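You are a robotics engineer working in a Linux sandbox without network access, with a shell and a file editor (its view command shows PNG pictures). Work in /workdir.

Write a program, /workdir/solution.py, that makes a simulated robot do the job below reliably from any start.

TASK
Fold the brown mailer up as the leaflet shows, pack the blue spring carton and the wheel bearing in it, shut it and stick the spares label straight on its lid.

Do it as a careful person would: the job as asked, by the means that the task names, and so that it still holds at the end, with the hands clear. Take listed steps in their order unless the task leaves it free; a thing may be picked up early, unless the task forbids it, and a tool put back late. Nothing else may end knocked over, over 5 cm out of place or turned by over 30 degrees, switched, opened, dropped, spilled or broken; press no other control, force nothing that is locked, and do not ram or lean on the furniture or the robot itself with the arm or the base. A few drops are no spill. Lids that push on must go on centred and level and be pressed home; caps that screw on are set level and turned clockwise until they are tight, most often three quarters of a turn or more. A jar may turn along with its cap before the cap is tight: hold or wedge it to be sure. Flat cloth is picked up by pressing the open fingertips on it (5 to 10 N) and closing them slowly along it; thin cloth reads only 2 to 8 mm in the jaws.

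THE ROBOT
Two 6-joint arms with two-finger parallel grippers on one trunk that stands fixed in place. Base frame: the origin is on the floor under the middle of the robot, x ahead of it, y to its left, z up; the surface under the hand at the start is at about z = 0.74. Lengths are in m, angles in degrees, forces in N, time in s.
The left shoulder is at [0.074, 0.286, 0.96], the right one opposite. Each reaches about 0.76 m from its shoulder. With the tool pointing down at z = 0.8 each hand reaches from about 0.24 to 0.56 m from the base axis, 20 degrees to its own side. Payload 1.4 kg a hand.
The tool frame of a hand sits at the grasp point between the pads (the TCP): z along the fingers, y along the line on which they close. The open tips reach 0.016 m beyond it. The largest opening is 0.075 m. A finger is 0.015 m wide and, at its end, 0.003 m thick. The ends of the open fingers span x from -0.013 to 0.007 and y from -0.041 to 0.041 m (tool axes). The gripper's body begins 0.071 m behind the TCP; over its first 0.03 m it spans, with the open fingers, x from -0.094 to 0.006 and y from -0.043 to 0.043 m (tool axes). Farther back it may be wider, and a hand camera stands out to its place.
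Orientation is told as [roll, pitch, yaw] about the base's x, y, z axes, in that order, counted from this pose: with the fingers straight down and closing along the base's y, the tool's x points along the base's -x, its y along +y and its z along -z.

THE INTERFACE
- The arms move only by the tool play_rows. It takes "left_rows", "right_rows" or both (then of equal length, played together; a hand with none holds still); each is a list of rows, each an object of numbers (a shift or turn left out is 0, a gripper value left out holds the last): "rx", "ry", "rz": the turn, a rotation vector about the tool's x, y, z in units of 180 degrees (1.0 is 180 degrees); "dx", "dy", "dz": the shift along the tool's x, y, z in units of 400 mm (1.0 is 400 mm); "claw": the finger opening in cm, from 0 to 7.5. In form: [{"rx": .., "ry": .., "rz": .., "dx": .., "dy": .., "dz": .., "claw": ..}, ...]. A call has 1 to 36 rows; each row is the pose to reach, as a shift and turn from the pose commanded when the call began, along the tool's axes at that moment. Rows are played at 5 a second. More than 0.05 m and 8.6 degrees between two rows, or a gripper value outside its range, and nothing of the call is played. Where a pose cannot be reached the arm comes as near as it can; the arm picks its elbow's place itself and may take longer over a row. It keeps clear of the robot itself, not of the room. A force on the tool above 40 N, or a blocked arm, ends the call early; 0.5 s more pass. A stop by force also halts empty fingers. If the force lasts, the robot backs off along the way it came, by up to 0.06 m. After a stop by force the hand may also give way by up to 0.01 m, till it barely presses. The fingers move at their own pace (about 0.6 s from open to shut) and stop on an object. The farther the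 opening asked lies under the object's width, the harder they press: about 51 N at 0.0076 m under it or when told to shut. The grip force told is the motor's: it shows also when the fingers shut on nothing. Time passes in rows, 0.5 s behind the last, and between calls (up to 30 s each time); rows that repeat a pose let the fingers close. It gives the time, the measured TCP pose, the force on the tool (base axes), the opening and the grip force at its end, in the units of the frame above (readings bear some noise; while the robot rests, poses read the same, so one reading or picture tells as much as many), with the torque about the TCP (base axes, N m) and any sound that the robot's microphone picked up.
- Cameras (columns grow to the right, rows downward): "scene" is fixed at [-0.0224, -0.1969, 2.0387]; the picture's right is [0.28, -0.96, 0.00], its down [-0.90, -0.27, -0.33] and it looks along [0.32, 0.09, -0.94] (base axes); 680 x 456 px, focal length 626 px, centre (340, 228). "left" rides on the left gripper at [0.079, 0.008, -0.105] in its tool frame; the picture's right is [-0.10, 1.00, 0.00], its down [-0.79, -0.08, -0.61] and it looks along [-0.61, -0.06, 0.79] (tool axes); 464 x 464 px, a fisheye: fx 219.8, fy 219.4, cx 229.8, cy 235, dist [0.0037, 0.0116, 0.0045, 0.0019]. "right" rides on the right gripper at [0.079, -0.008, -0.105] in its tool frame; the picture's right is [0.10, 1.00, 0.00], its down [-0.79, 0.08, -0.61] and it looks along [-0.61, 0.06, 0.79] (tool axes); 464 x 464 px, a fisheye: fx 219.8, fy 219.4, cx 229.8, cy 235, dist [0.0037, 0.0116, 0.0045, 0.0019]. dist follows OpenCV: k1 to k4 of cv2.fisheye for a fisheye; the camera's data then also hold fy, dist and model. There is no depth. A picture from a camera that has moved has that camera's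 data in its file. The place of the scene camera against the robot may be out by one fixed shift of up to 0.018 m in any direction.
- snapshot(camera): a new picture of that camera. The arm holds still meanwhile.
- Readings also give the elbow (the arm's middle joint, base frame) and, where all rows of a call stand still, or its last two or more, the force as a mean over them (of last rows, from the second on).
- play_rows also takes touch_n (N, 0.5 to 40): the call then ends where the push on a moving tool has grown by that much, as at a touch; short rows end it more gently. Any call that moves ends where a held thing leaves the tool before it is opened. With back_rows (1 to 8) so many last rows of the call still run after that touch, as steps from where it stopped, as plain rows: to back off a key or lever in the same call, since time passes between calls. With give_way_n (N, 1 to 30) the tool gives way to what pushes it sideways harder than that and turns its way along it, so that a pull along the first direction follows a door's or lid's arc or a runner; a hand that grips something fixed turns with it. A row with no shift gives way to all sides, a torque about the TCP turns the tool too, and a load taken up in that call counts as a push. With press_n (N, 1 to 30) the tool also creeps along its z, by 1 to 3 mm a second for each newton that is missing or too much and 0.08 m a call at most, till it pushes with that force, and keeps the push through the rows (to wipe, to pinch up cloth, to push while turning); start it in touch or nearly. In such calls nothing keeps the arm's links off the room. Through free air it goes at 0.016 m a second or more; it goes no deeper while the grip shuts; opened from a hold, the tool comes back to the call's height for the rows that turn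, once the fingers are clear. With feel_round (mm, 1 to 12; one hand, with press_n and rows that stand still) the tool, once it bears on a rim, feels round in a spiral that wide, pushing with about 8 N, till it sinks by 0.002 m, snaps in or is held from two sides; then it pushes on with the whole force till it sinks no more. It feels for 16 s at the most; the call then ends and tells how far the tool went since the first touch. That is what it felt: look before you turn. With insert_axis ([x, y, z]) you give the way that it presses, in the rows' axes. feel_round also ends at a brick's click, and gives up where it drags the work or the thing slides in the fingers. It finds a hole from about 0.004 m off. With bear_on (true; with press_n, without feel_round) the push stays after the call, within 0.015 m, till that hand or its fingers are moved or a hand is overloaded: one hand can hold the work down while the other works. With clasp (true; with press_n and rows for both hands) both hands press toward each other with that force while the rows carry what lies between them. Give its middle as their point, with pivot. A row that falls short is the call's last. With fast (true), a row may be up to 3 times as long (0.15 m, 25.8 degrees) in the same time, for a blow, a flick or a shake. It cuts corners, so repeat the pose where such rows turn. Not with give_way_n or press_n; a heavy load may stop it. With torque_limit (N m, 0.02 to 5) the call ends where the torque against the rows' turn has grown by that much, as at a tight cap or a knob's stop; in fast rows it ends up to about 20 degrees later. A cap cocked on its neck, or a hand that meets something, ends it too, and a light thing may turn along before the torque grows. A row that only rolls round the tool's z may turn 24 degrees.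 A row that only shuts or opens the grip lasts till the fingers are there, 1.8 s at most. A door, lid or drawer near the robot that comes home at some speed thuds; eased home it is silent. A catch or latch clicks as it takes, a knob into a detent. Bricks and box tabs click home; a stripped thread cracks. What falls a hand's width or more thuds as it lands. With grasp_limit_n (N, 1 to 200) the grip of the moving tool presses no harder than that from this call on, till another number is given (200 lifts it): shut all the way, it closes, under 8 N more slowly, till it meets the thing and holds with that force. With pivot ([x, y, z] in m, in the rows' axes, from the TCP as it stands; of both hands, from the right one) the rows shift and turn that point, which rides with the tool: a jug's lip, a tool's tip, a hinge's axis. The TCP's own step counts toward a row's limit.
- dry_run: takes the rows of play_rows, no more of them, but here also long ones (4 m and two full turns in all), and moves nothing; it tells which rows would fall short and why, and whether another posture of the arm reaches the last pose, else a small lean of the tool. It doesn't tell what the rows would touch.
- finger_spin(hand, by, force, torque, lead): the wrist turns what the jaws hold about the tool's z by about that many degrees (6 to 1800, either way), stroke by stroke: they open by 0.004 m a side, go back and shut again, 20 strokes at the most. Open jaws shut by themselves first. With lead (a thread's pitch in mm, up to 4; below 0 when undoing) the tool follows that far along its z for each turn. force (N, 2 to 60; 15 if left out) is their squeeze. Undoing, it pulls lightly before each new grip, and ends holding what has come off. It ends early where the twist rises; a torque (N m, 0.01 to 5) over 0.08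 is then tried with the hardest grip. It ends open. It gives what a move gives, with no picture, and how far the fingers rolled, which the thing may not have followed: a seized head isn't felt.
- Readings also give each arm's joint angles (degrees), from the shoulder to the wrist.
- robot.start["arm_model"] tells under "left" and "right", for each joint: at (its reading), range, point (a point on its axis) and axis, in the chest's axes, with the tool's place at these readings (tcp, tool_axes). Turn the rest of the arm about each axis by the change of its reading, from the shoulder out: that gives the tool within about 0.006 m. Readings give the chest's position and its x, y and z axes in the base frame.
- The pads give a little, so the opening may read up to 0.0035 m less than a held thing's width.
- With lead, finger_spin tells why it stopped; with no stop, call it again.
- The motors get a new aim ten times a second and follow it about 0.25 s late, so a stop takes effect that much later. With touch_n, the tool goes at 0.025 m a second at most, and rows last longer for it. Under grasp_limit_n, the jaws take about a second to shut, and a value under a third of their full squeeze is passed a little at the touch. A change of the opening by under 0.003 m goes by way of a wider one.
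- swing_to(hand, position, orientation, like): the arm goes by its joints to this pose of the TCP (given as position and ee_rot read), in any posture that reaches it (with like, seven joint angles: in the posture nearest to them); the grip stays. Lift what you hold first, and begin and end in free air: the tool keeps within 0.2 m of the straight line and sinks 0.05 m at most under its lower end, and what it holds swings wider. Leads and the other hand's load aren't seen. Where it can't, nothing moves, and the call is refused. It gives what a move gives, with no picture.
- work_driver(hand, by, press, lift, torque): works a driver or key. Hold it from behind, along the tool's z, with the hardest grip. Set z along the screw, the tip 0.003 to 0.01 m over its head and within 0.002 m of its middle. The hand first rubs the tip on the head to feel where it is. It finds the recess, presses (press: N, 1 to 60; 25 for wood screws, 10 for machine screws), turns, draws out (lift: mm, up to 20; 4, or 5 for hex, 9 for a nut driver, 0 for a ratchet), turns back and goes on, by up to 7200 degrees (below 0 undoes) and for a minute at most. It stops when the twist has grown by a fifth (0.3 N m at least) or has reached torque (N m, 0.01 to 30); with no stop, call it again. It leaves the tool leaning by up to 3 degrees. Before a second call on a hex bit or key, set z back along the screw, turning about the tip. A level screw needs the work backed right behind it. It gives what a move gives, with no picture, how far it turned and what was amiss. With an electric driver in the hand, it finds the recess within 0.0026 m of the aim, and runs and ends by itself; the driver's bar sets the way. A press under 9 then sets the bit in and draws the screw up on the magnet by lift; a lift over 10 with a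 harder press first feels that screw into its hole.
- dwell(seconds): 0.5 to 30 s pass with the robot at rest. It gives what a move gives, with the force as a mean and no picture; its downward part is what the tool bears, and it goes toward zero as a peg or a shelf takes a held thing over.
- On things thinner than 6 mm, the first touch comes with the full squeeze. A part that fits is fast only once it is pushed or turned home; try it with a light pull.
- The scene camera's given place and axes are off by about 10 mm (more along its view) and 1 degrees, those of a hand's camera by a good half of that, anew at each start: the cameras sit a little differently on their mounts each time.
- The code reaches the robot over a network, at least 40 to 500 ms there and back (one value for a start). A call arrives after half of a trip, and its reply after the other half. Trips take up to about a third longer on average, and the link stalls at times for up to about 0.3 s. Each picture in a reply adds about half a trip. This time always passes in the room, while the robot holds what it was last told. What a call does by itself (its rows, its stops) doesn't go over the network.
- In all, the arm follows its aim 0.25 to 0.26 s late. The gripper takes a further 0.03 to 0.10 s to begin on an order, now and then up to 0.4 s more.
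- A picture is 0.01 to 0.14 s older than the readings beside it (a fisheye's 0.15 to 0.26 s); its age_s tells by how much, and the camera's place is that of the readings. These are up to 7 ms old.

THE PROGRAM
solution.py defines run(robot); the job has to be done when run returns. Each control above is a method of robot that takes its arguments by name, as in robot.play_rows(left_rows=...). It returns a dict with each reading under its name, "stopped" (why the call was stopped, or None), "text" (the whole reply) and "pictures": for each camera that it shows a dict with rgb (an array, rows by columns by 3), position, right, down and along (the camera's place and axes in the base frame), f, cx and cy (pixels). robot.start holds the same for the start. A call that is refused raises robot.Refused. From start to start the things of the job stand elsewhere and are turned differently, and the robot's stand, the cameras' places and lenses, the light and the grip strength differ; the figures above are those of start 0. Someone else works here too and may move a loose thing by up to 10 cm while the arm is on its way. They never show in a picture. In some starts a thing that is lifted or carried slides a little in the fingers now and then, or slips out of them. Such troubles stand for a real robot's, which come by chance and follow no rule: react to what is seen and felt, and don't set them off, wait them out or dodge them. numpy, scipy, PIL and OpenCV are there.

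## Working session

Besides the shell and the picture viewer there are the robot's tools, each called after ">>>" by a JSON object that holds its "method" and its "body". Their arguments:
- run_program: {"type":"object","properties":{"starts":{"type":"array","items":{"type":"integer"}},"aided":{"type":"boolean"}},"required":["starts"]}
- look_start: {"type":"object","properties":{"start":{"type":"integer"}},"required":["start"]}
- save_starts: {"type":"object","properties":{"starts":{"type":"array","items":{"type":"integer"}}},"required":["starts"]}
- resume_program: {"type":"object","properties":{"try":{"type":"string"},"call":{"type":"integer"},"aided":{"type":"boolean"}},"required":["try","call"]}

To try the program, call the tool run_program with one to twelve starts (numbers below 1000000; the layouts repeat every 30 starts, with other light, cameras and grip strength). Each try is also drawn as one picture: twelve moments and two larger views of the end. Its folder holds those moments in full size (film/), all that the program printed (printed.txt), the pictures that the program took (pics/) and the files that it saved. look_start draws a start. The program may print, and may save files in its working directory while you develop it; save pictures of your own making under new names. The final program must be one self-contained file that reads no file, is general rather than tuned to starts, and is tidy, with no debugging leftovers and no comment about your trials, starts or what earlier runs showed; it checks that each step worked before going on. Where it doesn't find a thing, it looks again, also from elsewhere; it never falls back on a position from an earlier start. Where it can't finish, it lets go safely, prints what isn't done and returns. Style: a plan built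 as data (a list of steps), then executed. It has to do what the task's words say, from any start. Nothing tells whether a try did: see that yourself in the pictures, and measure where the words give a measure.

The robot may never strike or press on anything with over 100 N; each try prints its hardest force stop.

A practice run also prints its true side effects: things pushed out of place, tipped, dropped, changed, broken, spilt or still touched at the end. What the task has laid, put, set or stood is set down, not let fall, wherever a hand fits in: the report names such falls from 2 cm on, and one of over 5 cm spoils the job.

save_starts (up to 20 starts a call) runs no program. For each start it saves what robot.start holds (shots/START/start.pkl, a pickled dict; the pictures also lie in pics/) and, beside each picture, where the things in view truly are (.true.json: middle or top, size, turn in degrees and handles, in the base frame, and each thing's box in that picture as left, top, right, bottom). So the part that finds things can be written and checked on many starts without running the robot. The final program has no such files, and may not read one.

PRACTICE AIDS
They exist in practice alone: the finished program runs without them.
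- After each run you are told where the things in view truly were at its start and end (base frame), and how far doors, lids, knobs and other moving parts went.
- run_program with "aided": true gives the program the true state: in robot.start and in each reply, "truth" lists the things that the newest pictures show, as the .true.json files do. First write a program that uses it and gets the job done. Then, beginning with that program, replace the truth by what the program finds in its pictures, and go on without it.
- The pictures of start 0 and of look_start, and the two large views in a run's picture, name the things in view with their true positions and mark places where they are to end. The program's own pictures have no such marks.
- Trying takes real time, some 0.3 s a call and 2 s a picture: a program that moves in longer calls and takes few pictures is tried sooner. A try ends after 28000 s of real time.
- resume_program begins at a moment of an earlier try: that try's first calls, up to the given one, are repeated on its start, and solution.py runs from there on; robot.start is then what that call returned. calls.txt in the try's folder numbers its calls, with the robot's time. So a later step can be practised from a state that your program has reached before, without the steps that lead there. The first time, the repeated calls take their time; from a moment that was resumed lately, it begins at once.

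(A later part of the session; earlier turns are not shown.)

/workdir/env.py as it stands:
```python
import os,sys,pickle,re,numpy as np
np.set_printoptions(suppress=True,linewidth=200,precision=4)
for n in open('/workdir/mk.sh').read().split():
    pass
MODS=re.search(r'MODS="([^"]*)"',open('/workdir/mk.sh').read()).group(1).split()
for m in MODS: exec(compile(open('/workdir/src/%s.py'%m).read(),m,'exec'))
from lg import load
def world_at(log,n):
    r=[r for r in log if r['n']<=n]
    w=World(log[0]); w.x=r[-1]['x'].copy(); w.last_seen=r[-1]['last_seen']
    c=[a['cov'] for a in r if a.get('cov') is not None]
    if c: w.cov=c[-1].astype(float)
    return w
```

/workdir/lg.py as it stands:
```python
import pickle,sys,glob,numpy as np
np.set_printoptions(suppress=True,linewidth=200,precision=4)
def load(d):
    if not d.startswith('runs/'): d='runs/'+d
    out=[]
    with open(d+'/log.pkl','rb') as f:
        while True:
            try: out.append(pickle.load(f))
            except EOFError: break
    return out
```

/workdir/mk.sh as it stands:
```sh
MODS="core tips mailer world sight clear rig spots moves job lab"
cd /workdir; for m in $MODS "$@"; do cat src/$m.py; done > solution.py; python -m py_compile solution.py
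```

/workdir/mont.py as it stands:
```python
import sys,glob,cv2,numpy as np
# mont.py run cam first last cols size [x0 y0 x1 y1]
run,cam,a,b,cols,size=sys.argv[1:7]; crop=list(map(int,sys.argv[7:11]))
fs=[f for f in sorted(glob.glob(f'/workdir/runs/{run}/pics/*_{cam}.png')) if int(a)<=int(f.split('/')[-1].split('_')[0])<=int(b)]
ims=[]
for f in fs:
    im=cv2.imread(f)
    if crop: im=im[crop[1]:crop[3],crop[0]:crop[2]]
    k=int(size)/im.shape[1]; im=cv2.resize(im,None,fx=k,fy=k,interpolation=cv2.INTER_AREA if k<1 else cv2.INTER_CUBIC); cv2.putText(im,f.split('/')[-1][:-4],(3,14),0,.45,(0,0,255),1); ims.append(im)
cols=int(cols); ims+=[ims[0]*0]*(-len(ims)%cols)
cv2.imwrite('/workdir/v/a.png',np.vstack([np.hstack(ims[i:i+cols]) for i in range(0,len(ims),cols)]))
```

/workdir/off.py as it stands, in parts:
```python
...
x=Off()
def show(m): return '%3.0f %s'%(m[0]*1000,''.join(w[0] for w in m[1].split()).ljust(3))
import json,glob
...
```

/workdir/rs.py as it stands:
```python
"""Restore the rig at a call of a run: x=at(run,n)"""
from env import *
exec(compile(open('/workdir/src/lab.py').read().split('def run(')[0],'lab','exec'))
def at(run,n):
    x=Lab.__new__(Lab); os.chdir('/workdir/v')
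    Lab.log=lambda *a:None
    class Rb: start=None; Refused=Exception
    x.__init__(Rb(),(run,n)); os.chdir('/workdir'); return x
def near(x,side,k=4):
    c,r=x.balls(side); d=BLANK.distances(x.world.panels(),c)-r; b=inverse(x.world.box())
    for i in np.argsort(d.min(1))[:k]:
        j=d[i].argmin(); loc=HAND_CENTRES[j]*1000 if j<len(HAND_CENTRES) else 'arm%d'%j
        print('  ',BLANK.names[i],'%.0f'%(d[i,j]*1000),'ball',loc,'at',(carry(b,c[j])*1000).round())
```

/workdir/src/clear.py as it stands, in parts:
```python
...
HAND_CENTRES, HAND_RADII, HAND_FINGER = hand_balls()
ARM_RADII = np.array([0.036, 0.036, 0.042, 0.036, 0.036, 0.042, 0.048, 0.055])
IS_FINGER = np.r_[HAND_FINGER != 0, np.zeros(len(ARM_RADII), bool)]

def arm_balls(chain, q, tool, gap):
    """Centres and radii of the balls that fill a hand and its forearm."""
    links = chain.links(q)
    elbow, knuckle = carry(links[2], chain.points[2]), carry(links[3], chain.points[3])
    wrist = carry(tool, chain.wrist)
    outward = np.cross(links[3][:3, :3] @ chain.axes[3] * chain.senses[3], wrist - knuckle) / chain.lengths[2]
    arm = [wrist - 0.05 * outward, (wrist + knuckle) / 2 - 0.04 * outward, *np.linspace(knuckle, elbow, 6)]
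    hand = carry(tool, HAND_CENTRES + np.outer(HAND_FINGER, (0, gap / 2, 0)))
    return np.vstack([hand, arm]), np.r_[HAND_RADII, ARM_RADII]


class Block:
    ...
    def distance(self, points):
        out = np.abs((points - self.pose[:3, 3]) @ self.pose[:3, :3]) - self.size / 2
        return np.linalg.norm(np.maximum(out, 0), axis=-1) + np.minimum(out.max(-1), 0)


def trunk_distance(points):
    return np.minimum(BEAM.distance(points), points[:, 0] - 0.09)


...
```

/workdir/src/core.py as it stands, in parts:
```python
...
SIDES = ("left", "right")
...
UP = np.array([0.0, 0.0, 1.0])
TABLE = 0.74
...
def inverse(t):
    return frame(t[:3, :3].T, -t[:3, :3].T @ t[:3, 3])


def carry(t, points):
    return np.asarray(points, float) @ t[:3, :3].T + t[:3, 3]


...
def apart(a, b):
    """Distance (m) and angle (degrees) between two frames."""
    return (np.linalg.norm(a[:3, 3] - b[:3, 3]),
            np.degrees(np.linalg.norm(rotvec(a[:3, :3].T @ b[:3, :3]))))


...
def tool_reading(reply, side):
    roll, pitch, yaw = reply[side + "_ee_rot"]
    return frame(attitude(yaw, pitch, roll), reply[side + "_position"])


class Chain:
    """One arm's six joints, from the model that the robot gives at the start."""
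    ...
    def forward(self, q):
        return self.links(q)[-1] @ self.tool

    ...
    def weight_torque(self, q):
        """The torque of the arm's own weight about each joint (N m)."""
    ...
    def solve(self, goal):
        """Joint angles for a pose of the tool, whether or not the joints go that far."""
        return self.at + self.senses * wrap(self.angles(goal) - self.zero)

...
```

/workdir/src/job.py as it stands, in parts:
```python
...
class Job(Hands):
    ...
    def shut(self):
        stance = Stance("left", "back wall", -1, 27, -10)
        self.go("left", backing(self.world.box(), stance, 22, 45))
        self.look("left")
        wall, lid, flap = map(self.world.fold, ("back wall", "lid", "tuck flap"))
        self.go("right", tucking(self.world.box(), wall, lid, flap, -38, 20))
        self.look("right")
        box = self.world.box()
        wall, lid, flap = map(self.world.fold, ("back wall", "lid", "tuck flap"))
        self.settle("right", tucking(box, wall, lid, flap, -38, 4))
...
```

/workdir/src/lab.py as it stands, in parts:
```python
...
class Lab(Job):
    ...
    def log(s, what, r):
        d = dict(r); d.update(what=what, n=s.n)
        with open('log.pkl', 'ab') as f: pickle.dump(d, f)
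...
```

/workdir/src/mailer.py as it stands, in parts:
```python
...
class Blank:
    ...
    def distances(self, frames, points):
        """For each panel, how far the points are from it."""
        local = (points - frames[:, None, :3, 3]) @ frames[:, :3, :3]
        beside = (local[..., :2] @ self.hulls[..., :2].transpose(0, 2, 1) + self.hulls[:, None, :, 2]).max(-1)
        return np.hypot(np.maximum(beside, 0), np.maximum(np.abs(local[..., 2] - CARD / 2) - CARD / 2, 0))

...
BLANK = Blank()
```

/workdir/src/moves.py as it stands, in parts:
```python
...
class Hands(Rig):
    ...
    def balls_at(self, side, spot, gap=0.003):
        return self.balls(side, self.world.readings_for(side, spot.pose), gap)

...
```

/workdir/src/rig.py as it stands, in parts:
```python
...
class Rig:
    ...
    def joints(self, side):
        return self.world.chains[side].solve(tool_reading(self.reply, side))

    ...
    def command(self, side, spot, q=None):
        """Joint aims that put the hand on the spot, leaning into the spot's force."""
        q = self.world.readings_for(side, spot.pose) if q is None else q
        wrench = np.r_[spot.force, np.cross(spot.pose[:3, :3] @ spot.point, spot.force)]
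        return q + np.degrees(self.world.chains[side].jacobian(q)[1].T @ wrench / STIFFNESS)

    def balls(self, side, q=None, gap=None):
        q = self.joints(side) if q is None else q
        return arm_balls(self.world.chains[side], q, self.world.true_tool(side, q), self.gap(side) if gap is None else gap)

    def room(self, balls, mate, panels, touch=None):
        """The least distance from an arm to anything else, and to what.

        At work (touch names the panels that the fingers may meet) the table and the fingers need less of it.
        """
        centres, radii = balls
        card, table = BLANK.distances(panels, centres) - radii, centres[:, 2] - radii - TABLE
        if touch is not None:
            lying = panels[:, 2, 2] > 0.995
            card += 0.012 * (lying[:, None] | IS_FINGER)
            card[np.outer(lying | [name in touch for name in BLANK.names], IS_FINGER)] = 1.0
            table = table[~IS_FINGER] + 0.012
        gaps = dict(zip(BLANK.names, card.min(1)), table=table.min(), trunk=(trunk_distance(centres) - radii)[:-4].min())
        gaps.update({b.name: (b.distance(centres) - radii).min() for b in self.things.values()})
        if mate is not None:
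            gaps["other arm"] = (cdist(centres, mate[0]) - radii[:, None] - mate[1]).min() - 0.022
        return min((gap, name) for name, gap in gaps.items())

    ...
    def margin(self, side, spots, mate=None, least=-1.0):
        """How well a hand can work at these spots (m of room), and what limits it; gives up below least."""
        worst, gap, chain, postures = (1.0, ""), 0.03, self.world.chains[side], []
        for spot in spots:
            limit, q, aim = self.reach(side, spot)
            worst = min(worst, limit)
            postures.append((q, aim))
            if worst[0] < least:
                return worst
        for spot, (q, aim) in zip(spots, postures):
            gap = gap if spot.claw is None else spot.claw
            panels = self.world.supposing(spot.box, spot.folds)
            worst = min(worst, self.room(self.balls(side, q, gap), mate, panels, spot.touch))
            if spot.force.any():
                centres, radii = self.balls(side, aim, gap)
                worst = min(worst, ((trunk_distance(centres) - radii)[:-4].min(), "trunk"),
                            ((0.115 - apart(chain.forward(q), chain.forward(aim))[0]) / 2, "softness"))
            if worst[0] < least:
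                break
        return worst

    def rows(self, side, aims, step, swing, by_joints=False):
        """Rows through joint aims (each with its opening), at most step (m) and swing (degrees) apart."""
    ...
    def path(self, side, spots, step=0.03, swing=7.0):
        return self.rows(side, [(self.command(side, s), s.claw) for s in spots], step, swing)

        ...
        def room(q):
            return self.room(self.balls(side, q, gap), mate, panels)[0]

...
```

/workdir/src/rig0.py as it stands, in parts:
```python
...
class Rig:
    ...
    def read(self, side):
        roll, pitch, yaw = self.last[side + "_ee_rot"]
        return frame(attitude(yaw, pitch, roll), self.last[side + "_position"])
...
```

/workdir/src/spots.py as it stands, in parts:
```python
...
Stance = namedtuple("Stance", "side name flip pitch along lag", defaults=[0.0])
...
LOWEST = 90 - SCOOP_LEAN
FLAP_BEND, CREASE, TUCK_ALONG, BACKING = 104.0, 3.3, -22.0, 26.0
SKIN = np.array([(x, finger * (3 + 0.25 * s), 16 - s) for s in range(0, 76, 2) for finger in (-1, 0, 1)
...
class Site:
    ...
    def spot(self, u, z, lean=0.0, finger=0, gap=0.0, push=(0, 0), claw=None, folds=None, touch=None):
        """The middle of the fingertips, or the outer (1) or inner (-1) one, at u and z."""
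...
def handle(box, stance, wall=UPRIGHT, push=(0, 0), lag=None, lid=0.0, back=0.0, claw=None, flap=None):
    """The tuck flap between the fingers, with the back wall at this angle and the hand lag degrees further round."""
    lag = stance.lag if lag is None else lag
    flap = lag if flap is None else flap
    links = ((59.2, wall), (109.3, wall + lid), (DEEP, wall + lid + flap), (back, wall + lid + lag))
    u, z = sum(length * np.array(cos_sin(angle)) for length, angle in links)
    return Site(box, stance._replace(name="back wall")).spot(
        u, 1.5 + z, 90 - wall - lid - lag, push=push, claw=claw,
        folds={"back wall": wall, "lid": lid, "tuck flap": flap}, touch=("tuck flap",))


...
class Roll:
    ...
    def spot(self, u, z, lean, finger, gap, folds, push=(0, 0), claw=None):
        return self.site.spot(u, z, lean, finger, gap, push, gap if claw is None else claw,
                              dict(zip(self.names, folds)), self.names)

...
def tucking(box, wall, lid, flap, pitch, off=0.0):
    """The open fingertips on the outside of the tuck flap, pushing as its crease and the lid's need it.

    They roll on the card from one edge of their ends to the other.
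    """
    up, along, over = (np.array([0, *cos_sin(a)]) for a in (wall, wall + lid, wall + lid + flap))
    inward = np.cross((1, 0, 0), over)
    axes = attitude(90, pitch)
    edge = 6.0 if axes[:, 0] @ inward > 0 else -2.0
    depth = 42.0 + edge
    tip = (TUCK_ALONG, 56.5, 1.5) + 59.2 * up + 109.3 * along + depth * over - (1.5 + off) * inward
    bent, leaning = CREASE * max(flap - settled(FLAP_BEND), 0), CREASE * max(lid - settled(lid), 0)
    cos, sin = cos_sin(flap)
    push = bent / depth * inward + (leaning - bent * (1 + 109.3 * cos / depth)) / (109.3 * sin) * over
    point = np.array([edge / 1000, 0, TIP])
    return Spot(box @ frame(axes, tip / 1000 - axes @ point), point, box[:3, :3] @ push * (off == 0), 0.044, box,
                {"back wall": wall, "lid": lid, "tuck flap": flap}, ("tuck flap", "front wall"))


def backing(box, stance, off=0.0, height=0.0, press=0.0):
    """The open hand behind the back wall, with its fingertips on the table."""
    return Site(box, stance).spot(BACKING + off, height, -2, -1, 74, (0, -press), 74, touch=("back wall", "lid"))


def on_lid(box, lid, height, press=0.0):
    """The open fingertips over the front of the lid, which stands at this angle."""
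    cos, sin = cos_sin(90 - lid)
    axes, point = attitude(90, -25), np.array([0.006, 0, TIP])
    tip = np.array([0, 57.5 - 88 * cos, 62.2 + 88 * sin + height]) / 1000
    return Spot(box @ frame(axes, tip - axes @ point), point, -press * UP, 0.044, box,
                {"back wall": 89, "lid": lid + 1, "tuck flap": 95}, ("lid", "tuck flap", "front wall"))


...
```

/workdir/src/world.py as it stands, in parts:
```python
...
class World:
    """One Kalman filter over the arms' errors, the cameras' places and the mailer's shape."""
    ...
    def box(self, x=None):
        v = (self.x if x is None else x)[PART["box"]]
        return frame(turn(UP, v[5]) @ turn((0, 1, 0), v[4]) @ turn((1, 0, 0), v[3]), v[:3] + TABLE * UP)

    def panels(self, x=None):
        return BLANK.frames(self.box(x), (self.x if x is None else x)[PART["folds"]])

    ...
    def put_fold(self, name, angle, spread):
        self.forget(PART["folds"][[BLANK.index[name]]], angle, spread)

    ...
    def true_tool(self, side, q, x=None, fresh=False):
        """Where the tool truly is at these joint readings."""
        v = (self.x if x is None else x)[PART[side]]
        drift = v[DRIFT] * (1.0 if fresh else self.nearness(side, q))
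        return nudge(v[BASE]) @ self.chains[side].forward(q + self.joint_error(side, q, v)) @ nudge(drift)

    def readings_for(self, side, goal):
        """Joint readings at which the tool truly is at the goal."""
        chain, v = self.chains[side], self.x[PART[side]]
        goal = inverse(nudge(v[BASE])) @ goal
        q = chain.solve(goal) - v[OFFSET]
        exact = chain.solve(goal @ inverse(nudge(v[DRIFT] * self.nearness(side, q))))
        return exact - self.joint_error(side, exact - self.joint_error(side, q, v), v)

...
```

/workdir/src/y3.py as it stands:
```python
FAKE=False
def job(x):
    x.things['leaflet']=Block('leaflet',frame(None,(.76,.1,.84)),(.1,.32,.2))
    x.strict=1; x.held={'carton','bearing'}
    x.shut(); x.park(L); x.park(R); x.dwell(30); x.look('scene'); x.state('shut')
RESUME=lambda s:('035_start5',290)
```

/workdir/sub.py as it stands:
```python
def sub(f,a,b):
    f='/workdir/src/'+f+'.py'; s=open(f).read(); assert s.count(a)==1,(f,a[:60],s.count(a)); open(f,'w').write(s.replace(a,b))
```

```bash
cd /workdir; cat runs/036_start5/notes.txt; python mont.py 036_start5 right 0 999 4 400
```

```text
292 look l 17 73 [0 0 0]
294 look r 87 112 [-4 -1 -1]
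295 settle R[-23 34 199]g44/0F[-3 3 1] fw=86 bw=86 l=2 tf=52 lfe=90 lbe=90 low=90 lwt=81 liw=98 llw=87 rfe=90 rbe=90 row=89 rwt=81 riw=98 rlw=93 box 425 33 -89
296 settle R[-23 34 207]g44/0F[2 -1 -2]
297 shut R[-24 10 192]g44/0F[-3 3 1] l=7 tf=62
298 !! right hand row 4 (row 4: the arm would meet the other arm; short by 0.0
298 shut R[-21 -7 180]g44/0F[-1 0 0] l=-0 tf=51
299 !! right hand row 1 (row 1: the arm would meet the other arm; short by 0.0
299 shut R[-21 -7 180]g44/0F[-1 1 1]
299 TIGHT l -4 lid shut
300 !! left hand row 1 (row 1: the arm would meet the other arm; short by 0.0
300 shut L[10 139 41]g74/0F[1 2 0]
300 TIGHT l -3 lid shut
301 !! left hand row 2 (row 2: the arm would meet the other arm; short by 0.0
301 shut L[9 137 36]g74/0F[0 4 0]
302 !! right hand row 1 (row 1: the arm would meet the other arm; short by 0.0
302 shut R[-21 -7 180]g44/0F[-1 1 0]
303 !! right hand row 1 (row 1: the arm would meet the other arm; short by 0.0
303 shut R[-21 -7 180]g44/0F[1 1 0]
304 !! right hand row 1 (row 1: the arm would meet the other arm; short by 0.0
304 shut R[-21 -7 180]g44/0F[0 1 0]
305 look r 152 192 [2 1 -1]
306 !! right hand row 1 (row 1: the arm would meet the other arm; short by 0.0
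306 settle R[-20 -6 179]g44/0F[-1 0 -1]
307 !! right hand row 1 (row 1: the arm would meet the other arm; short by 0.0
307 settle R[-20 -6 179]g44/0F[-1 0 1]
308 !! right hand row 1 (row 1: the arm would meet the other arm; short by 0.0
308 settle R[-20 -6 179]g44/0F[-1 2 0]
309 look r 153 193 [0 0 0]
310 !! right hand row 1 (row 1: the arm would meet the other arm; short by 0.0
310 shut R[-19 -7 179]g44/0F[-1 1 1]
311 !! right hand row 1 (row 1: the arm would meet the other arm; short by 0.0
311 shut R[-19 -7 179]g44/0F[-1 0 1]
312 !! right hand row 1 (row 1: the arm would meet the other arm; short by 0.0
312 shut R[-19 -7 179]g44/0F[0 0 -1]
314 !! right hand row 1 (row 1: the arm would meet the other arm; short by 0.0
314 shut R[-19 -7 179]g44/0F[0 0 0]
315 dwell
316 !! right hand row 1 (row 1: the arm would meet the other arm; short by 0.0
316 shut R[-19 -7 179]g44/0F[1 -1 0]
317 !! right hand row 1 (row 1: the arm would meet the other arm; short by 0.0
317 shut R[-19 -7 179]g44/0F[0 0 0]
318 !! right hand row 1 (row 1: the arm would meet the other arm; short by 0.0
318 shut R[-19 -7 179]g44/0F[-1 0 0]
319 !! right hand row 1 (row 1: the arm would meet the other arm; short by 0.0
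319 shut R[-19 -7 179]g44/0F[0 0 1]
319 TIGHT l -3 lid shut
320 !! left hand row 1 (row 1: the arm would meet the other arm; short by 0.0
320 shut L[10 137 36]g74/0F[0 1 0]
323 dwell
324 look s 149 178
324 shut
325 look s 147 178
```

```bash
cd /workdir; python - <<'E'
from rs import *
for n in (297,298,300,301):
    x=at('036_start5',n); (a,ra),(b,rb)=x.balls('left'),x.balls('right'); d=cdist(a,b)-ra[:,None]-rb
    for k in np.argsort(d.ravel())[:2]:
        i,j=np.unravel_index(k,d.shape); nm=lambda i:(HAND_CENTRES[i]*1000).round() if i<len(HAND_CENTRES) else 'arm%d'%(i-len(HAND_CENTRES))
        print(n,'%.0f'%(d[i,j]*1000),nm(i),a[i].round(3),nm(j),b[j].round(3))
    print([v for k,v in x.reply.items() if 'reach' in k], x.reply['left_elbow'],x.reply['right_elbow'],x.reply['left_joint angles'],x.reply['right_joint angles'])
E
grep -l "meet the other" runs/*/notes.txt
```

```text
297 37 arm4 [0.449 0.179 1.025] [-56.  45. -80.] [0.425 0.1   1.045]
297 38 arm4 [0.449 0.179 1.025] [-82.  45. -80.] [0.446 0.101 1.061]
[] [0.3109, 0.2251, 1.066] [0.1667, -0.1669, 1.1778] [17.3, 66.2, 0.0, 53.4, 49.1, 65.6, 108.1] [51.4, 34.6, 0.0, 69.5, 44.3, 116.8, 40.6]
298 38 arm4 [0.449 0.179 1.025] [-82.  45. -80.] [0.43  0.099 1.049]
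298 41 arm5 [0.402 0.193 1.039] [-56.  45. -80.] [0.409 0.098 1.033]
['row 4 (row 4: the arm would meet the other arm; short by 0.007 m and 0.0 degrees)'] [0.3109, 0.2251, 1.066] [0.1574, -0.1706, 1.1817] [17.3, 66.2, 0.0, 53.4, 49.1, 65.6, 108.1] [52.8, 32.4, 0.0, 75.3, 42.0, 117.4, 41.8]
300 37 arm4 [0.448 0.178 1.024] [-82.  45. -80.] [0.43  0.099 1.049]
300 41 arm5 [0.402 0.193 1.038] [-56.  45. -80.] [0.409 0.098 1.033]
['row 1 (row 1: the arm would meet the other arm; short by 0.009 m and 0.0 degrees)'] [0.3109, 0.2251, 1.066] [0.1574, -0.1706, 1.1817] [17.4, 66.3, 0.0, 53.5, 48.6, 65.6, 108.2] [52.8, 32.4, 0.0, 75.3, 42.0, 117.3, 41.8]
301 38 arm4 [0.447 0.179 1.022] [-82.  45. -80.] [0.43  0.099 1.049]
301 41 arm5 [0.401 0.193 1.037] [-56.  45. -80.] [0.409 0.098 1.033]
['row 2 (row 2: the arm would meet the other arm; short by 0.005 m and 0.0 degrees)'] [0.3079, 0.2201, 1.0673] [0.1574, -0.1706, 1.1817] [17.4, 66.1, 0.0, 55.0, 47.5, 65.6, 108.3] [52.8, 32.4, 0.0, 75.3, 42.0, 117.3, 41.8]
runs/011_start3/notes.txt
runs/011_start33/notes.txt
runs/014_start35/notes.txt
runs/014_start5/notes.txt
runs/019_start5/notes.txt
runs/024_start35/notes.txt
runs/024_start5/notes.txt
runs/036_start5/notes.txt
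```

View /workdir/runs/036_start5/film/06_810s.png

```text
The path /workdir/runs/036_start5/film/06_810s.png does not exist. Please provide a valid path.
```

```bash
cd /workdir; cat > v/t4.py <<'E'
import sys; sys.path.insert(0,'/workdir')
from rs import *
import glob
nm=lambda i:tuple((HAND_CENTRES[i]*1000).round().astype(int).tolist()) if i<len(HAND_CENTRES) else 'arm%d'%(i-len(HAND_CENTRES))
for run in ['011_start3','011_start33','014_start35','014_start5','019_start5','024_start35','024_start5','036_start5']:
    f=open('/workdir/runs/%s/log.pkl'%run,'rb'); first=None; last=None
    while True:
        try: d=pickle.load(f)
        except EOFError: break
        if first is None: first=d; ch={s:Chain(d,s) for s in SIDES} if 'arm_model' in d else None
        if ch and any('meet the other' in str(v) for k,v in d.items() if 'reach' in k):
            B=[arm_balls(ch[s],ch[s].solve(tool_reading(d,s)),tool_reading(d,s),d[s+'_finger_gap']) for s in SIDES]
            D=cdist(B[0][0],B[1][0])-B[0][1][:,None]-B[1][1]; i,j=np.unravel_index(D.argmin(),D.shape)
            o=(run,round(D.min()*1000),nm(i),nm(j))
            if o!=last: print(d['n'],*o,[v[-32:-16] for k,v in d.items() if 'reach' in k])
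            last=o
E
python v/t4.py
```

```text
7 011_start3 8 arm2 (-39, 9, -44) ['hort by 0.008 m ']
8 011_start3 9 arm2 (-39, 9, -44) ['hort by 0.012 m ']
16 011_start3 22 arm1 (-48, 11, -57) ['hort by 0.005 m ']
17 011_start3 18 arm1 (-39, 9, -44) ['hort by 0.003 m ']
18 011_start3 17 arm1 (-39, 9, -44) ['hort by 0.004 m ']
22 011_start3 14 arm1 (-39, 9, -44) ['hort by 0.004 m ']
24 011_start3 15 arm1 (-30, 7, -30) ['hort by 0.005 m ']
25 011_start3 14 arm1 (-30, 7, -30) ['hort by 0.004 m ']
26 011_start3 12 arm1 (-30, 7, -30) ['short by 0.01 m ']
27 011_start3 14 arm1 (-30, 7, -30) ['hort by 0.005 m ']
28 011_start3 12 arm1 (-30, 7, -30) ['hort by 0.005 m ']
29 011_start3 14 arm1 (-30, 7, -30) ['hort by 0.009 m ']
30 011_start3 13 arm1 (-30, 7, -30) ['hort by 0.004 m ']
31 011_start3 14 arm1 (-30, 7, -30) ['hort by 0.003 m ']
32 011_start3 13 arm1 (-39, 9, -44) ['hort by 0.009 m ']
34 011_start3 14 arm1 (-39, 9, -44) ['hort by 0.004 m ']
36 011_start3 13 arm1 (-39, 9, -44) ['short by 0.01 m ']
37 011_start3 14 arm1 (-30, 7, -30) ['hort by 0.004 m ']
39 011_start3 13 arm1 (-30, 7, -30) ['hort by 0.011 m ']
8 011_start33 19 arm2 (-84, 10, -64) ['hort by 0.014 m ']
13 011_start33 22 arm2 (-84, 10, -64) ['hort by 0.005 m ']
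14 011_start33 21 arm2 (-84, 10, -64) ['hort by 0.007 m ']
15 011_start33 20 arm2 (-84, 10, -64) ['hort by 0.009 m ']
16 011_start33 21 arm2 (-84, 10, -64) ['hort by 0.025 m ']
18 011_start33 20 arm2 (-84, 10, -64) ['hort by 0.009 m ']
20 011_start33 21 arm2 (-84, 10, -64) ['hort by 0.007 m ']
21 011_start33 19 arm2 (-84, 10, -64) ['short by 0.01 m ']
22 011_start33 20 arm2 (-84, 10, -64) ['hort by 0.021 m ']
23 011_start33 21 arm2 (-84, 10, -64) ['hort by 0.011 m ']
25 011_start33 20 arm2 (-84, 10, -64) ['hort by 0.011 m ']
11 014_start35 9 arm0 arm0 ['hort by 0.005 m ']
9 014_start5 11 arm0 arm0 ['hort by 0.013 m ']
105 019_start5 6 (-82, -45, -80) arm1 ['hort by 0.009 m ']
102 024_start35 12 (-56, -45, -80) arm0 ['hort by 0.012 m ']
94 024_start5 10 (-56, -45, -80) arm0 ['hort by 0.009 m ']
298 036_start5 29 arm5 (-56, 45, -80) ['hort by 0.007 m ']
300 036_start5 28 arm5 (-56, 45, -80) ['hort by 0.009 m ']
301 036_start5 29 arm5 (-56, 45, -80) ['hort by 0.005 m ']
306 036_start5 28 arm5 (-56, 45, -80) ['hort by 0.006 m ']
319 036_start5 29 arm5 (-56, 45, -80) ['hort by 0.012 m ']
```

```bash
cd /workdir; python - <<'E'
from sub import sub
sub('clear','''IS_FINGER =''','''WIDE_RADII = np.r_[HAND_RADII + 0.011, ARM_RADII + (0.011, 0.011, 0.014, 0.018, 0.02, 0.02, 0.016, 0.011)]
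IS_FINGER =''')
sub('clear','''    """Centres and radii of the balls that fill a hand and its forearm."""''','''    """Centres of the balls that fill a hand and its forearm."""''')
sub('clear','''    return np.vstack([hand, arm]), np.r_[HAND_RADII, ARM_RADII]''','''    return np.vstack([hand, arm])''')
sub('clear','''WIDE_RADII =''','''RADII = np.r_[HAND_RADII, ARM_RADII]
WIDE_RADII =''')
sub('rig','''    def balls(self, side, q=None, gap=None):
        q = self.joints(side) if q is None else q
        return arm_balls(self.world.chains[side], q, self.world.true_tool(side, q), self.gap(side) if gap is None else gap)
''','''    def balls(self, side, q=None, gap=None, aim=None):
        """An arm's balls where they truly are, and where the robot's own guard takes them to be."""
        chain, gap = self.world.chains[side], self.gap(side) if gap is None else gap
        q, aim = (self.joints(side), self.aim[side]) if q is None else (q, q if aim is None else aim)
        return arm_balls(chain, q, self.world.true_tool(side, q), gap), arm_balls(chain, aim, chain.forward(aim), gap)
''')
sub('rig','''        centres, radii = balls
        card, table = BLANK.distances(panels, centres) - radii, centres[:, 2] - radii - TABLE''','''        centres = balls[0]
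        card, table = BLANK.distances(panels, centres) - RADII, centres[:, 2] - RADII - TABLE''')
sub('rig','''trunk=(trunk_distance(centres) - radii)[:-4].min())
        gaps.update({b.name: (b.distance(centres) - radii).min() for b in self.things.values()})
        if mate is not None:
            gaps["other arm"] = (cdist(centres, mate[0]) - radii[:, None] - mate[1]).min() - 0.022''','''trunk=min((trunk_distance(c) - RADII)[:-4].min() for c in balls))
        gaps.update({b.name: (b.distance(centres) - RADII).min() for b in self.things.values()})
        if mate is not None:
            gaps["other arm"] = min((cdist(own, others) - radii[:, None] - radii).min()
                                    for own, others, radii in zip(balls, mate, (RADII + 0.002, WIDE_RADII)))''')
sub('rig','''self.room(self.balls(side, q, gap), mate, panels, spot.touch))
            if spot.force.any():
                centres, radii = self.balls(side, aim, gap)
                worst = min(worst, ((trunk_distance(centres) - radii)[:-4].min(), "trunk"),
                            ((0.115 - apart(chain.forward(q), chain.forward(aim))[0]) / 2, "softness"))''','''self.room(self.balls(side, q, gap, aim), mate, panels, spot.touch),
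                        ((0.115 - apart(chain.forward(q), chain.forward(aim))[0]) / 2, "softness"))''')
sub('moves','''        return self.balls(side, self.world.readings_for(side, spot.pose), gap)''','''        return self.balls(side, self.world.readings_for(side, spot.pose), spot.claw or gap, self.command(side, spot))''')
s=open('rs.py').read().replace("c,r=x.balls(side);","c,r=x.balls(side)[0],RADII;"); open('rs.py','w').write(s)
sub('spots','''push * (off == 0), 0.044, box''','''push * (off == 0), 0.07, box''')
sub('spots','''-press * UP, 0.044, box''','''-press * UP, 0.07, box''')
sub('spots','104.0, 3.3, -22.0, 26.0','104.0, 3.3, -6.0, 26.0')
E
cat > v/t3.py <<'E'
import sys; sys.path.insert(0,'/workdir')
from rs import *
x=at('036_start5',294); x.things={}
def show(m): return '%3.0f %s'%(m[0]*1000,''.join(w[0] for w in m[1].split()).ljust(3))
W=[(0,51,-38),(26,62,-38),(41,70,-38),(46,80,-40),(48,92,-44),(52,106,-48),(62,106,-50),(68,104,-50)]
b=x.world.box(); x.world.put_fold('lid',30,1)
for a in (10,-10):
  for p in (27,33,39,45):
    st=Stance(L,'back wall',-1,p,-a); sp=backing(b,st,0,0,8); B=x.balls_at(L,sp); d=(BLANK.distances(x.world.panels(),B[0])-RADII)
    print(a,p,show(x.margin(L,[sp])),'bw %.0f'%(d[2].min()*1000),(carry(inverse(b),B[0][d[2].argmin()])*1000).round()[[0,2]],' '.join(show(x.margin(R,[tucking(b,88,*w)],B)) for w in W), '| hover',show(x.margin(R,[tucking(b,88,*W[2])],x.balls_at(L,backing(b,st,22,45)))))
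E
python v/t3.py
```

```text
10 27  -2 llw bw -3 [-31.  61.]  10 oa   13 oa   15 oa   19 oa   24 oa   30 oa   29 l    27 l   | hover  26 oa 
10 33  -1 bw  bw -2 [-37.  56.]  22 oa   22 oa   24 oa   27 oa   32 oa   34 l    29 l    27 l   | hover  33 oa 
10 39  -1 llw bw -2 [-43.  51.]  32 oa   32 oa   33 oa   35 oa   39 oa   34 l    29 l    27 l   | hover  40 oa 
10 45  -1 bw  bw -1 [-65.  60.]  42 oa   41 oa   41 oa   42 oa   41 l    34 l    29 l    27 l   | hover  45 oa 
-10 27   0 lbe bw -3 [-51.  61.]  25 oa   27 oa   29 oa   33 oa   38 oa   34 l    29 l    27 l   | hover  38 oa 
-10 33  -1 bw  bw -2 [-57.  56.]  35 oa   36 oa   38 oa   41 oa   41 l    34 l    29 l    27 l   | hover  46 oa 
-10 39   0 l   bw -2 [-63.  51.]  45 oa   45 oa   46 oa   46 l    41 l    34 l    29 l    27 l   | hover  50 l  
-10 45  -1 bw  bw -1 [-85.  60.]  50 fs   53 l    50 l    46 l    41 l    34 l    29 l    27 l   | hover  50 l  
```

```bash
cd /workdir; sed -i 's/Stance("left", "back wall", -1, 27, -10)/Stance("left", "back wall", -1, 39, -10)/' src/job.py; sed -i 's/x.strict=1;/x.strict=2;/' src/y3.py; sh mk.sh y3;  python fake.py 5 | tr '\n' ';' | cut -c1-2500
```

```text
297 TIGHT l -1 left lid wing shut; sim s ~ 61 calls 315;
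```

>>> {"method": "resume_program", "body": {"try": "035_start5", "call": 290, "aided": true}}

```text
start 5: the program ran to its end; ended at 821 s after 26 calls; force stops 0; side effects: none; picture: runs/037_start5/film.png
truly, at the start (base frame, m): brown mailer middle [0.385, 0.005, 0.741], turned 9.0 degrees; blue spring carton middle [0.534, 0.252, 0.749], turned 119.0 degrees; brown mailer inside top [0.384, 0.008, 0.743], turned 9.0 degrees; wheel bearing middle [0.501, 0.423, 0.748], turned -44.0 degrees; spares label middle [0.414, -0.232, 0.815], turned -107.0 degrees; brown mailer left front ear middle [0.285, -0.097, 0.741], turned to -0.0 degrees (shut 90.0, open 0.0); brown mailer left outer wall middle [0.263, -0.015, 0.741], turned to -0.0 degrees (shut 90.0, open 0.0); brown mailer left wall top middle [0.231, -0.02, 0.741], turned to -0.0 degrees (shut 90.0, open 0.0); brown mailer left inner wall middle [0.199, -0.025, 0.741], turned to -0.0 degrees (shut 90.0, open 0.0); brown mailer front wall middle [0.398, -0.08, 0.741], turned to 0.0 degrees (shut 90.0, open 0.0); brown mailer left back ear middle [0.258, 0.07, 0.741], turned to 0.0 degrees (shut 90.0, open 0.0); label feeder middle [0.45, -0.243, 0.777], turned -107.0 degrees; brown mailer back wall middle [0.371, 0.09, 0.741], turned to -0.0 degrees (shut 90.0, open 0.0); brown mailer tuck flap middle [0.345, 0.253, 0.741], turned to -0.0 degrees (shut 90.0, open 0.0); brown mailer right front ear middle [0.511, -0.061, 0.741], turned to -0.0 degrees (shut 90.0, open 0.0); brown mailer left lid wing middle [0.255, 0.157, 0.741], turned to 0.0 degrees (shut 90.0, open 0.0)
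truly, at the end (base frame, m): brown mailer middle [0.421, 0.033, 0.741], turned -87.0 degrees; blue spring carton middle [0.42, 0.063, 0.752], turned -177.0 degrees; brown mailer inside top [0.425, 0.033, 0.743], turned -87.0 degrees; wheel bearing middle [0.426, 0.002, 0.751], turned 3.0 degrees; spares label middle [0.414, -0.232, 0.815], turned -107.0 degrees; brown mailer front wall middle [0.362, 0.03, 0.771], turned to 86.0 degrees (shut 90.0, open 0.0); brown mailer back wall middle [0.479, 0.035, 0.771], turned to 86.5 degrees (shut 90.0, open 0.0); brown mailer lid middle [0.484, 0.036, 0.855], turned to -0.3 degrees (shut 90.0, open 0.0); brown mailer left wall top middle [0.416, 0.123, 0.801], turned to 80.7 degrees (shut 90.0, open 0.0); brown mailer left inner wall middle [0.416, 0.119, 0.773], turned to 98.5 degrees (shut 90.0, open 0.0); brown mailer right wall top middle [0.425, -0.058, 0.801], turned to 81.2 degrees (shut 90.0, open 0.0); brown mailer left outer wall middle [0.416, 0.126, 0.771], turned to 89.6 degrees (shut 90.0, open 0.0); brown mailer right inner wall middle [0.425, -0.054, 0.773], turned to 98.0 degrees (shut 90.0, open 0.0); brown mailer right outer wall middle [0.425, -0.061, 0.771], turned to 89.6 degrees (shut 90.0, open 0.0); brown mailer left lid wing middle [0.459, 0.118, 0.857], turned to 87.2 degrees (shut 90.0, open 0.0); brown mailer right lid wing middle [0.466, -0.046, 0.857], turned to 93.2 degrees (shut 90.0, open 0.0)
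truly, parts that move: brown mailer left front ear turns from 90 (shut) to 0 (open) degrees: -0 at the start, -0 to 89.5 on the way, 89.5 at the end; brown mailer left outer wall turns from 90 (shut) to 0 (open) degrees: -0 at the start, -0 to 89.6 on the way, 89.6 at the end; brown mailer left wall top turns from 90 (shut) to 0 (open) degrees: -0 at the start, -0 to 80.7 on the way, 80.7 at the end; brown mailer left inner wall turns from 90 (shut) to 0 (open) degrees: -0 at the start, -0 to 98.5 on the way, 98.5 at the end; brown mailer front wall turns from 90 (shut) to 0 (open) degrees: 0 at the start, 0 to 86.1 on the way, 86 at the end; brown mailer left back ear turns from 90 (shut) to 0 (open) degrees: 0 at the start, 0 to 0 on the way, 0 at the end; brown mailer back wall turns from 90 (shut) to 0 (open) degrees: -0 at the start, -0 to 86.5 on the way, 86.5 at the end; brown mailer tuck flap turns from 90 (shut) to 0 (open) degrees: -0 at the start, -0 to 62.1 on the way, 50.5 at the end
```

```bash
cd /workdir; cat runs/037_start5/notes.txt; python mont.py 037_start5 right 0 999 4 400
```

```text
292 look l 21 75 [0 0 0]
294 look r 94 113 [-4 -1 -1]
295 settle R[-6 34 200]g70/0F[-3 3 1] fw=86 bw=86 tf=51 lfe=90 lbe=90 low=90 lwt=81 liw=98 llw=87 rfe=90 rbe=90 row=90 rwt=81 riw=98 rlw=93 box 425 33 -89
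296 settle R[-5 33 203]g70/0F[2 -1 -1]
297 settle R[-6 34 211]g70/0F[3 -2 -2]
298 shut R[-8 9 192]g70/0F[-3 3 2] l=8 tf=62
299 shut R[-5 -21 172]g70/0F[-2 2 1] l=-0 tf=51
300 shut R[-5 -42 153]g70/0F[-3 2 0]
300 TIGHT l -3 lid shut
301 shut L[14 124 11]g74/0F[0 3 1] box 421 33 -87
301 TIGHT l -2 lid shut
302 shut L[12 124 6]g74/0F[-1 -1 11]
303 shut R[-5 -58 119]g70/0F[-2 1 0]
304 shut R[-8 -54 108]g70/0F[-1 1 1]
305 shut R[-5 -49 96]g70/0F[0 -1 1]
306 look r 99 208 [1 2 -1]
307 settle R[0 -45 83]g70/0F[-2 1 -1]
308 settle R[-5 -51 85]g70/0F[1 0 -1]
309 settle R[-7 -50 89]g70/0F[1 0 -1]
310 look r 97 206 [0 0 -1]
311 shut R[-10 -50 86]g70/0F[0 0 1]
312 shut R[-10 -50 79]g70/0F[-1 0 0]
313 shut R[-12 -51 73]g70/0F[0 0 1]
314 TIGHT r 1 trunk shut
315 !! right hand row 5 (row 5: the arm would meet the robot's body; short by
315 shut R[-7 -75 65]g70/0F[-2 1 -1]
315 FAIL short
316 look s 77 181
```

```bash
cd /workdir; cat > v/t5.py <<'E'
import sys; sys.path.insert(0,'/workdir')
from env import *
for run in sys.argv[1:]:
    first=pickle.load(open('runs/%s/log.pkl'%run,'rb')); w=World(first); S=[]; f=open('runs/%s/states.pkl'%run,'rb')
    while True:
        try: S.append(pickle.load(f))
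        except EOFError: break
    for side in SIDES:
        ch=w.chains[side]; rows=[]
        for a,b in zip(S,S[1:]):
            if np.abs(a['aim'][side]-b['aim'][side]).max()<.01: continue
            qa,qb=(ch.solve(tool_reading(s['reply'],side)) for s in (a,b)); F=np.linalg.norm(b['reply'][side+'_contact_force'])
            if F<4.5: rows.append((qb-qa,b['aim'][side]-qb,ch.weight_torque(qb)))
        D,E,G=map(np.array,zip(*rows)); print(run,side,len(D))
        for j in range(6):
            o=[]
            for lo,hi in ((-200,-15),(-15,-3),(-3,-.3),(-.3,.3),(.3,3),(3,15),(15,200)):
                m=(D[:,j]>lo)&(D[:,j]<=hi); o.append('%5.2f±%.2f(%2d)'%(np.median(E[m,j]),np.median(np.abs(E[m,j]-np.median(E[m,j]))),m.sum()) if m.any() else ' '*14)
            print('  j%d'%(j+1),*o)
E
python v/t5.py 035_start5 025_start5
```

```text
035_start5 left 39
  j1 -0.59±0.00( 5) -0.23±0.08( 2) -0.35±0.20( 4) -0.19±0.10(12) -0.20±0.04( 5) -0.20±0.02( 6) -0.07±0.13( 5)
  j2 -0.47±0.02( 3)  0.34±0.37(10)  0.58±0.08( 3)  0.64±0.26( 3)  0.62±0.13(11)  0.87±0.72( 5)  0.07±0.06( 4)
  j3 -0.08±0.53( 6) -0.03±0.41( 8)  0.05±0.01( 4)  0.28±0.15( 3)  0.22±0.03( 6)  0.54±0.31( 8)  0.17±0.07( 4)
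  j4 -1.17±0.50( 6) -0.86±0.29(11) -0.57±0.04( 2) -0.99±0.01( 2) -0.63±0.00( 1) -0.65±0.49(10) -0.41±0.17( 7)
  j5 -0.96±0.12( 5)                -0.18±0.18( 8) -0.29±0.32( 9) -0.11±0.13( 5)  1.15±1.41( 7) -0.75±0.27( 5)
  j6 -0.34±0.10( 4) -0.03±0.04( 2)  0.03±0.01( 7)  0.15±0.14( 8)  0.42±0.13(10)  0.21±0.01( 3)  0.36±0.39( 5)
035_start5 right 15
  j1 -0.34±0.11( 3)                -0.25±0.03( 3) -0.29±0.01( 3)  0.08±0.00( 1)  0.62±0.00( 1)  0.04±0.32( 4)
  j2 -1.07±0.00( 1) -1.93±0.35( 5) -0.44±0.00( 1) -0.00±0.52( 2) -0.49±0.52( 2) -0.47±0.02( 2) -1.33±0.04( 2)
  j3  0.83±0.39( 3) -0.42±0.43( 2) -0.09±0.15( 2)  0.89±0.00( 1)  0.60±0.00( 1)  0.44±0.15( 4)  0.47±0.68( 2)
  j4 -1.19±0.31( 3) -0.13±0.44( 3)  0.70±0.00( 1)                 2.08±1.92( 2)  0.49±0.04( 4) -0.24±0.02( 2)
  j5  0.39±0.05( 4)                 0.45±0.21( 2)  0.60±0.16( 4)  0.71±0.00( 1)                -0.33±0.08( 4)
  j6  0.63±0.15( 3) -0.69±0.00( 1) -0.51±0.10( 3) -0.64±0.16( 2) -0.17±0.40( 2) -0.49±0.29( 2) -0.26±0.27( 2)
025_start5 left 48
  j1  2.37±1.71( 7)  5.03±0.92( 6)  3.46±3.87( 2)  2.54±2.72(11)  5.87±0.73( 9)  7.11±0.91( 7)  4.08±1.44( 6)
  j2  2.95±5.66( 5) -0.27±0.68(12) -2.17±1.41( 5) -3.35±0.28( 5) -1.12±1.30( 9) -1.28±1.18( 7)  0.32±0.18( 5)
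  j3  1.80±7.29( 6)  6.47±2.94(12)  8.17±1.66(10)  5.03±5.08( 2) 10.28±0.26( 4)  5.76±3.39( 6)  1.11±2.47( 8)
  j4  0.13±2.35( 8) -0.17±1.92( 7)  2.32±0.26( 4)  1.22±1.17( 5)  1.87±0.98( 5)  2.27±2.04( 8)  2.65±2.66(11)
  j5 -2.65±2.16( 8) -3.26±4.92( 4) -7.15±0.53( 3) -0.48±0.57(12) -4.63±2.14(10) -6.80±0.67( 9) -8.16±0.85( 2)
  j6 -0.34±0.41( 5)  3.54±1.41( 6)  3.31±1.06( 7)  0.30±2.30(11)  4.02±1.45( 9)  2.40±1.77( 5)  0.10±0.29( 5)
025_start5 right 25
  j1 -0.28±0.17( 4) -0.04±0.12( 3) -0.19±0.12( 3)  0.02±0.03( 5)  0.50±0.18( 4)  0.29±0.06( 2)  0.04±0.10( 4)
  j2 -0.02±0.59( 4) -0.49±0.32( 4)  0.81±0.81( 3)  0.72±0.00( 1)  0.73±0.63( 4)  0.22±0.18( 4)  0.61±1.01( 5)
  j3  0.85±0.94( 4)  0.57±0.50( 7)  0.97±0.14( 2)                 1.61±0.94( 3)  0.60±0.51( 4)  1.20±0.64( 5)
  j4 -0.82±0.24( 6) -0.41±0.41( 5)                               -0.16±0.27( 5)  0.67±0.61( 6)  0.26±0.07( 3)
  j5  0.80±0.30( 5)  0.00±0.11( 3)  0.32±0.41( 4)  0.56±0.68( 5)  0.13±0.09( 5)  0.54±0.00( 1)  0.91±0.77( 2)
  j6  0.46±0.01( 3) -0.15±0.15( 4) -0.18±0.32( 3) -0.10±0.08( 5)  0.27±0.13( 6)                -0.16±0.04( 4)
```

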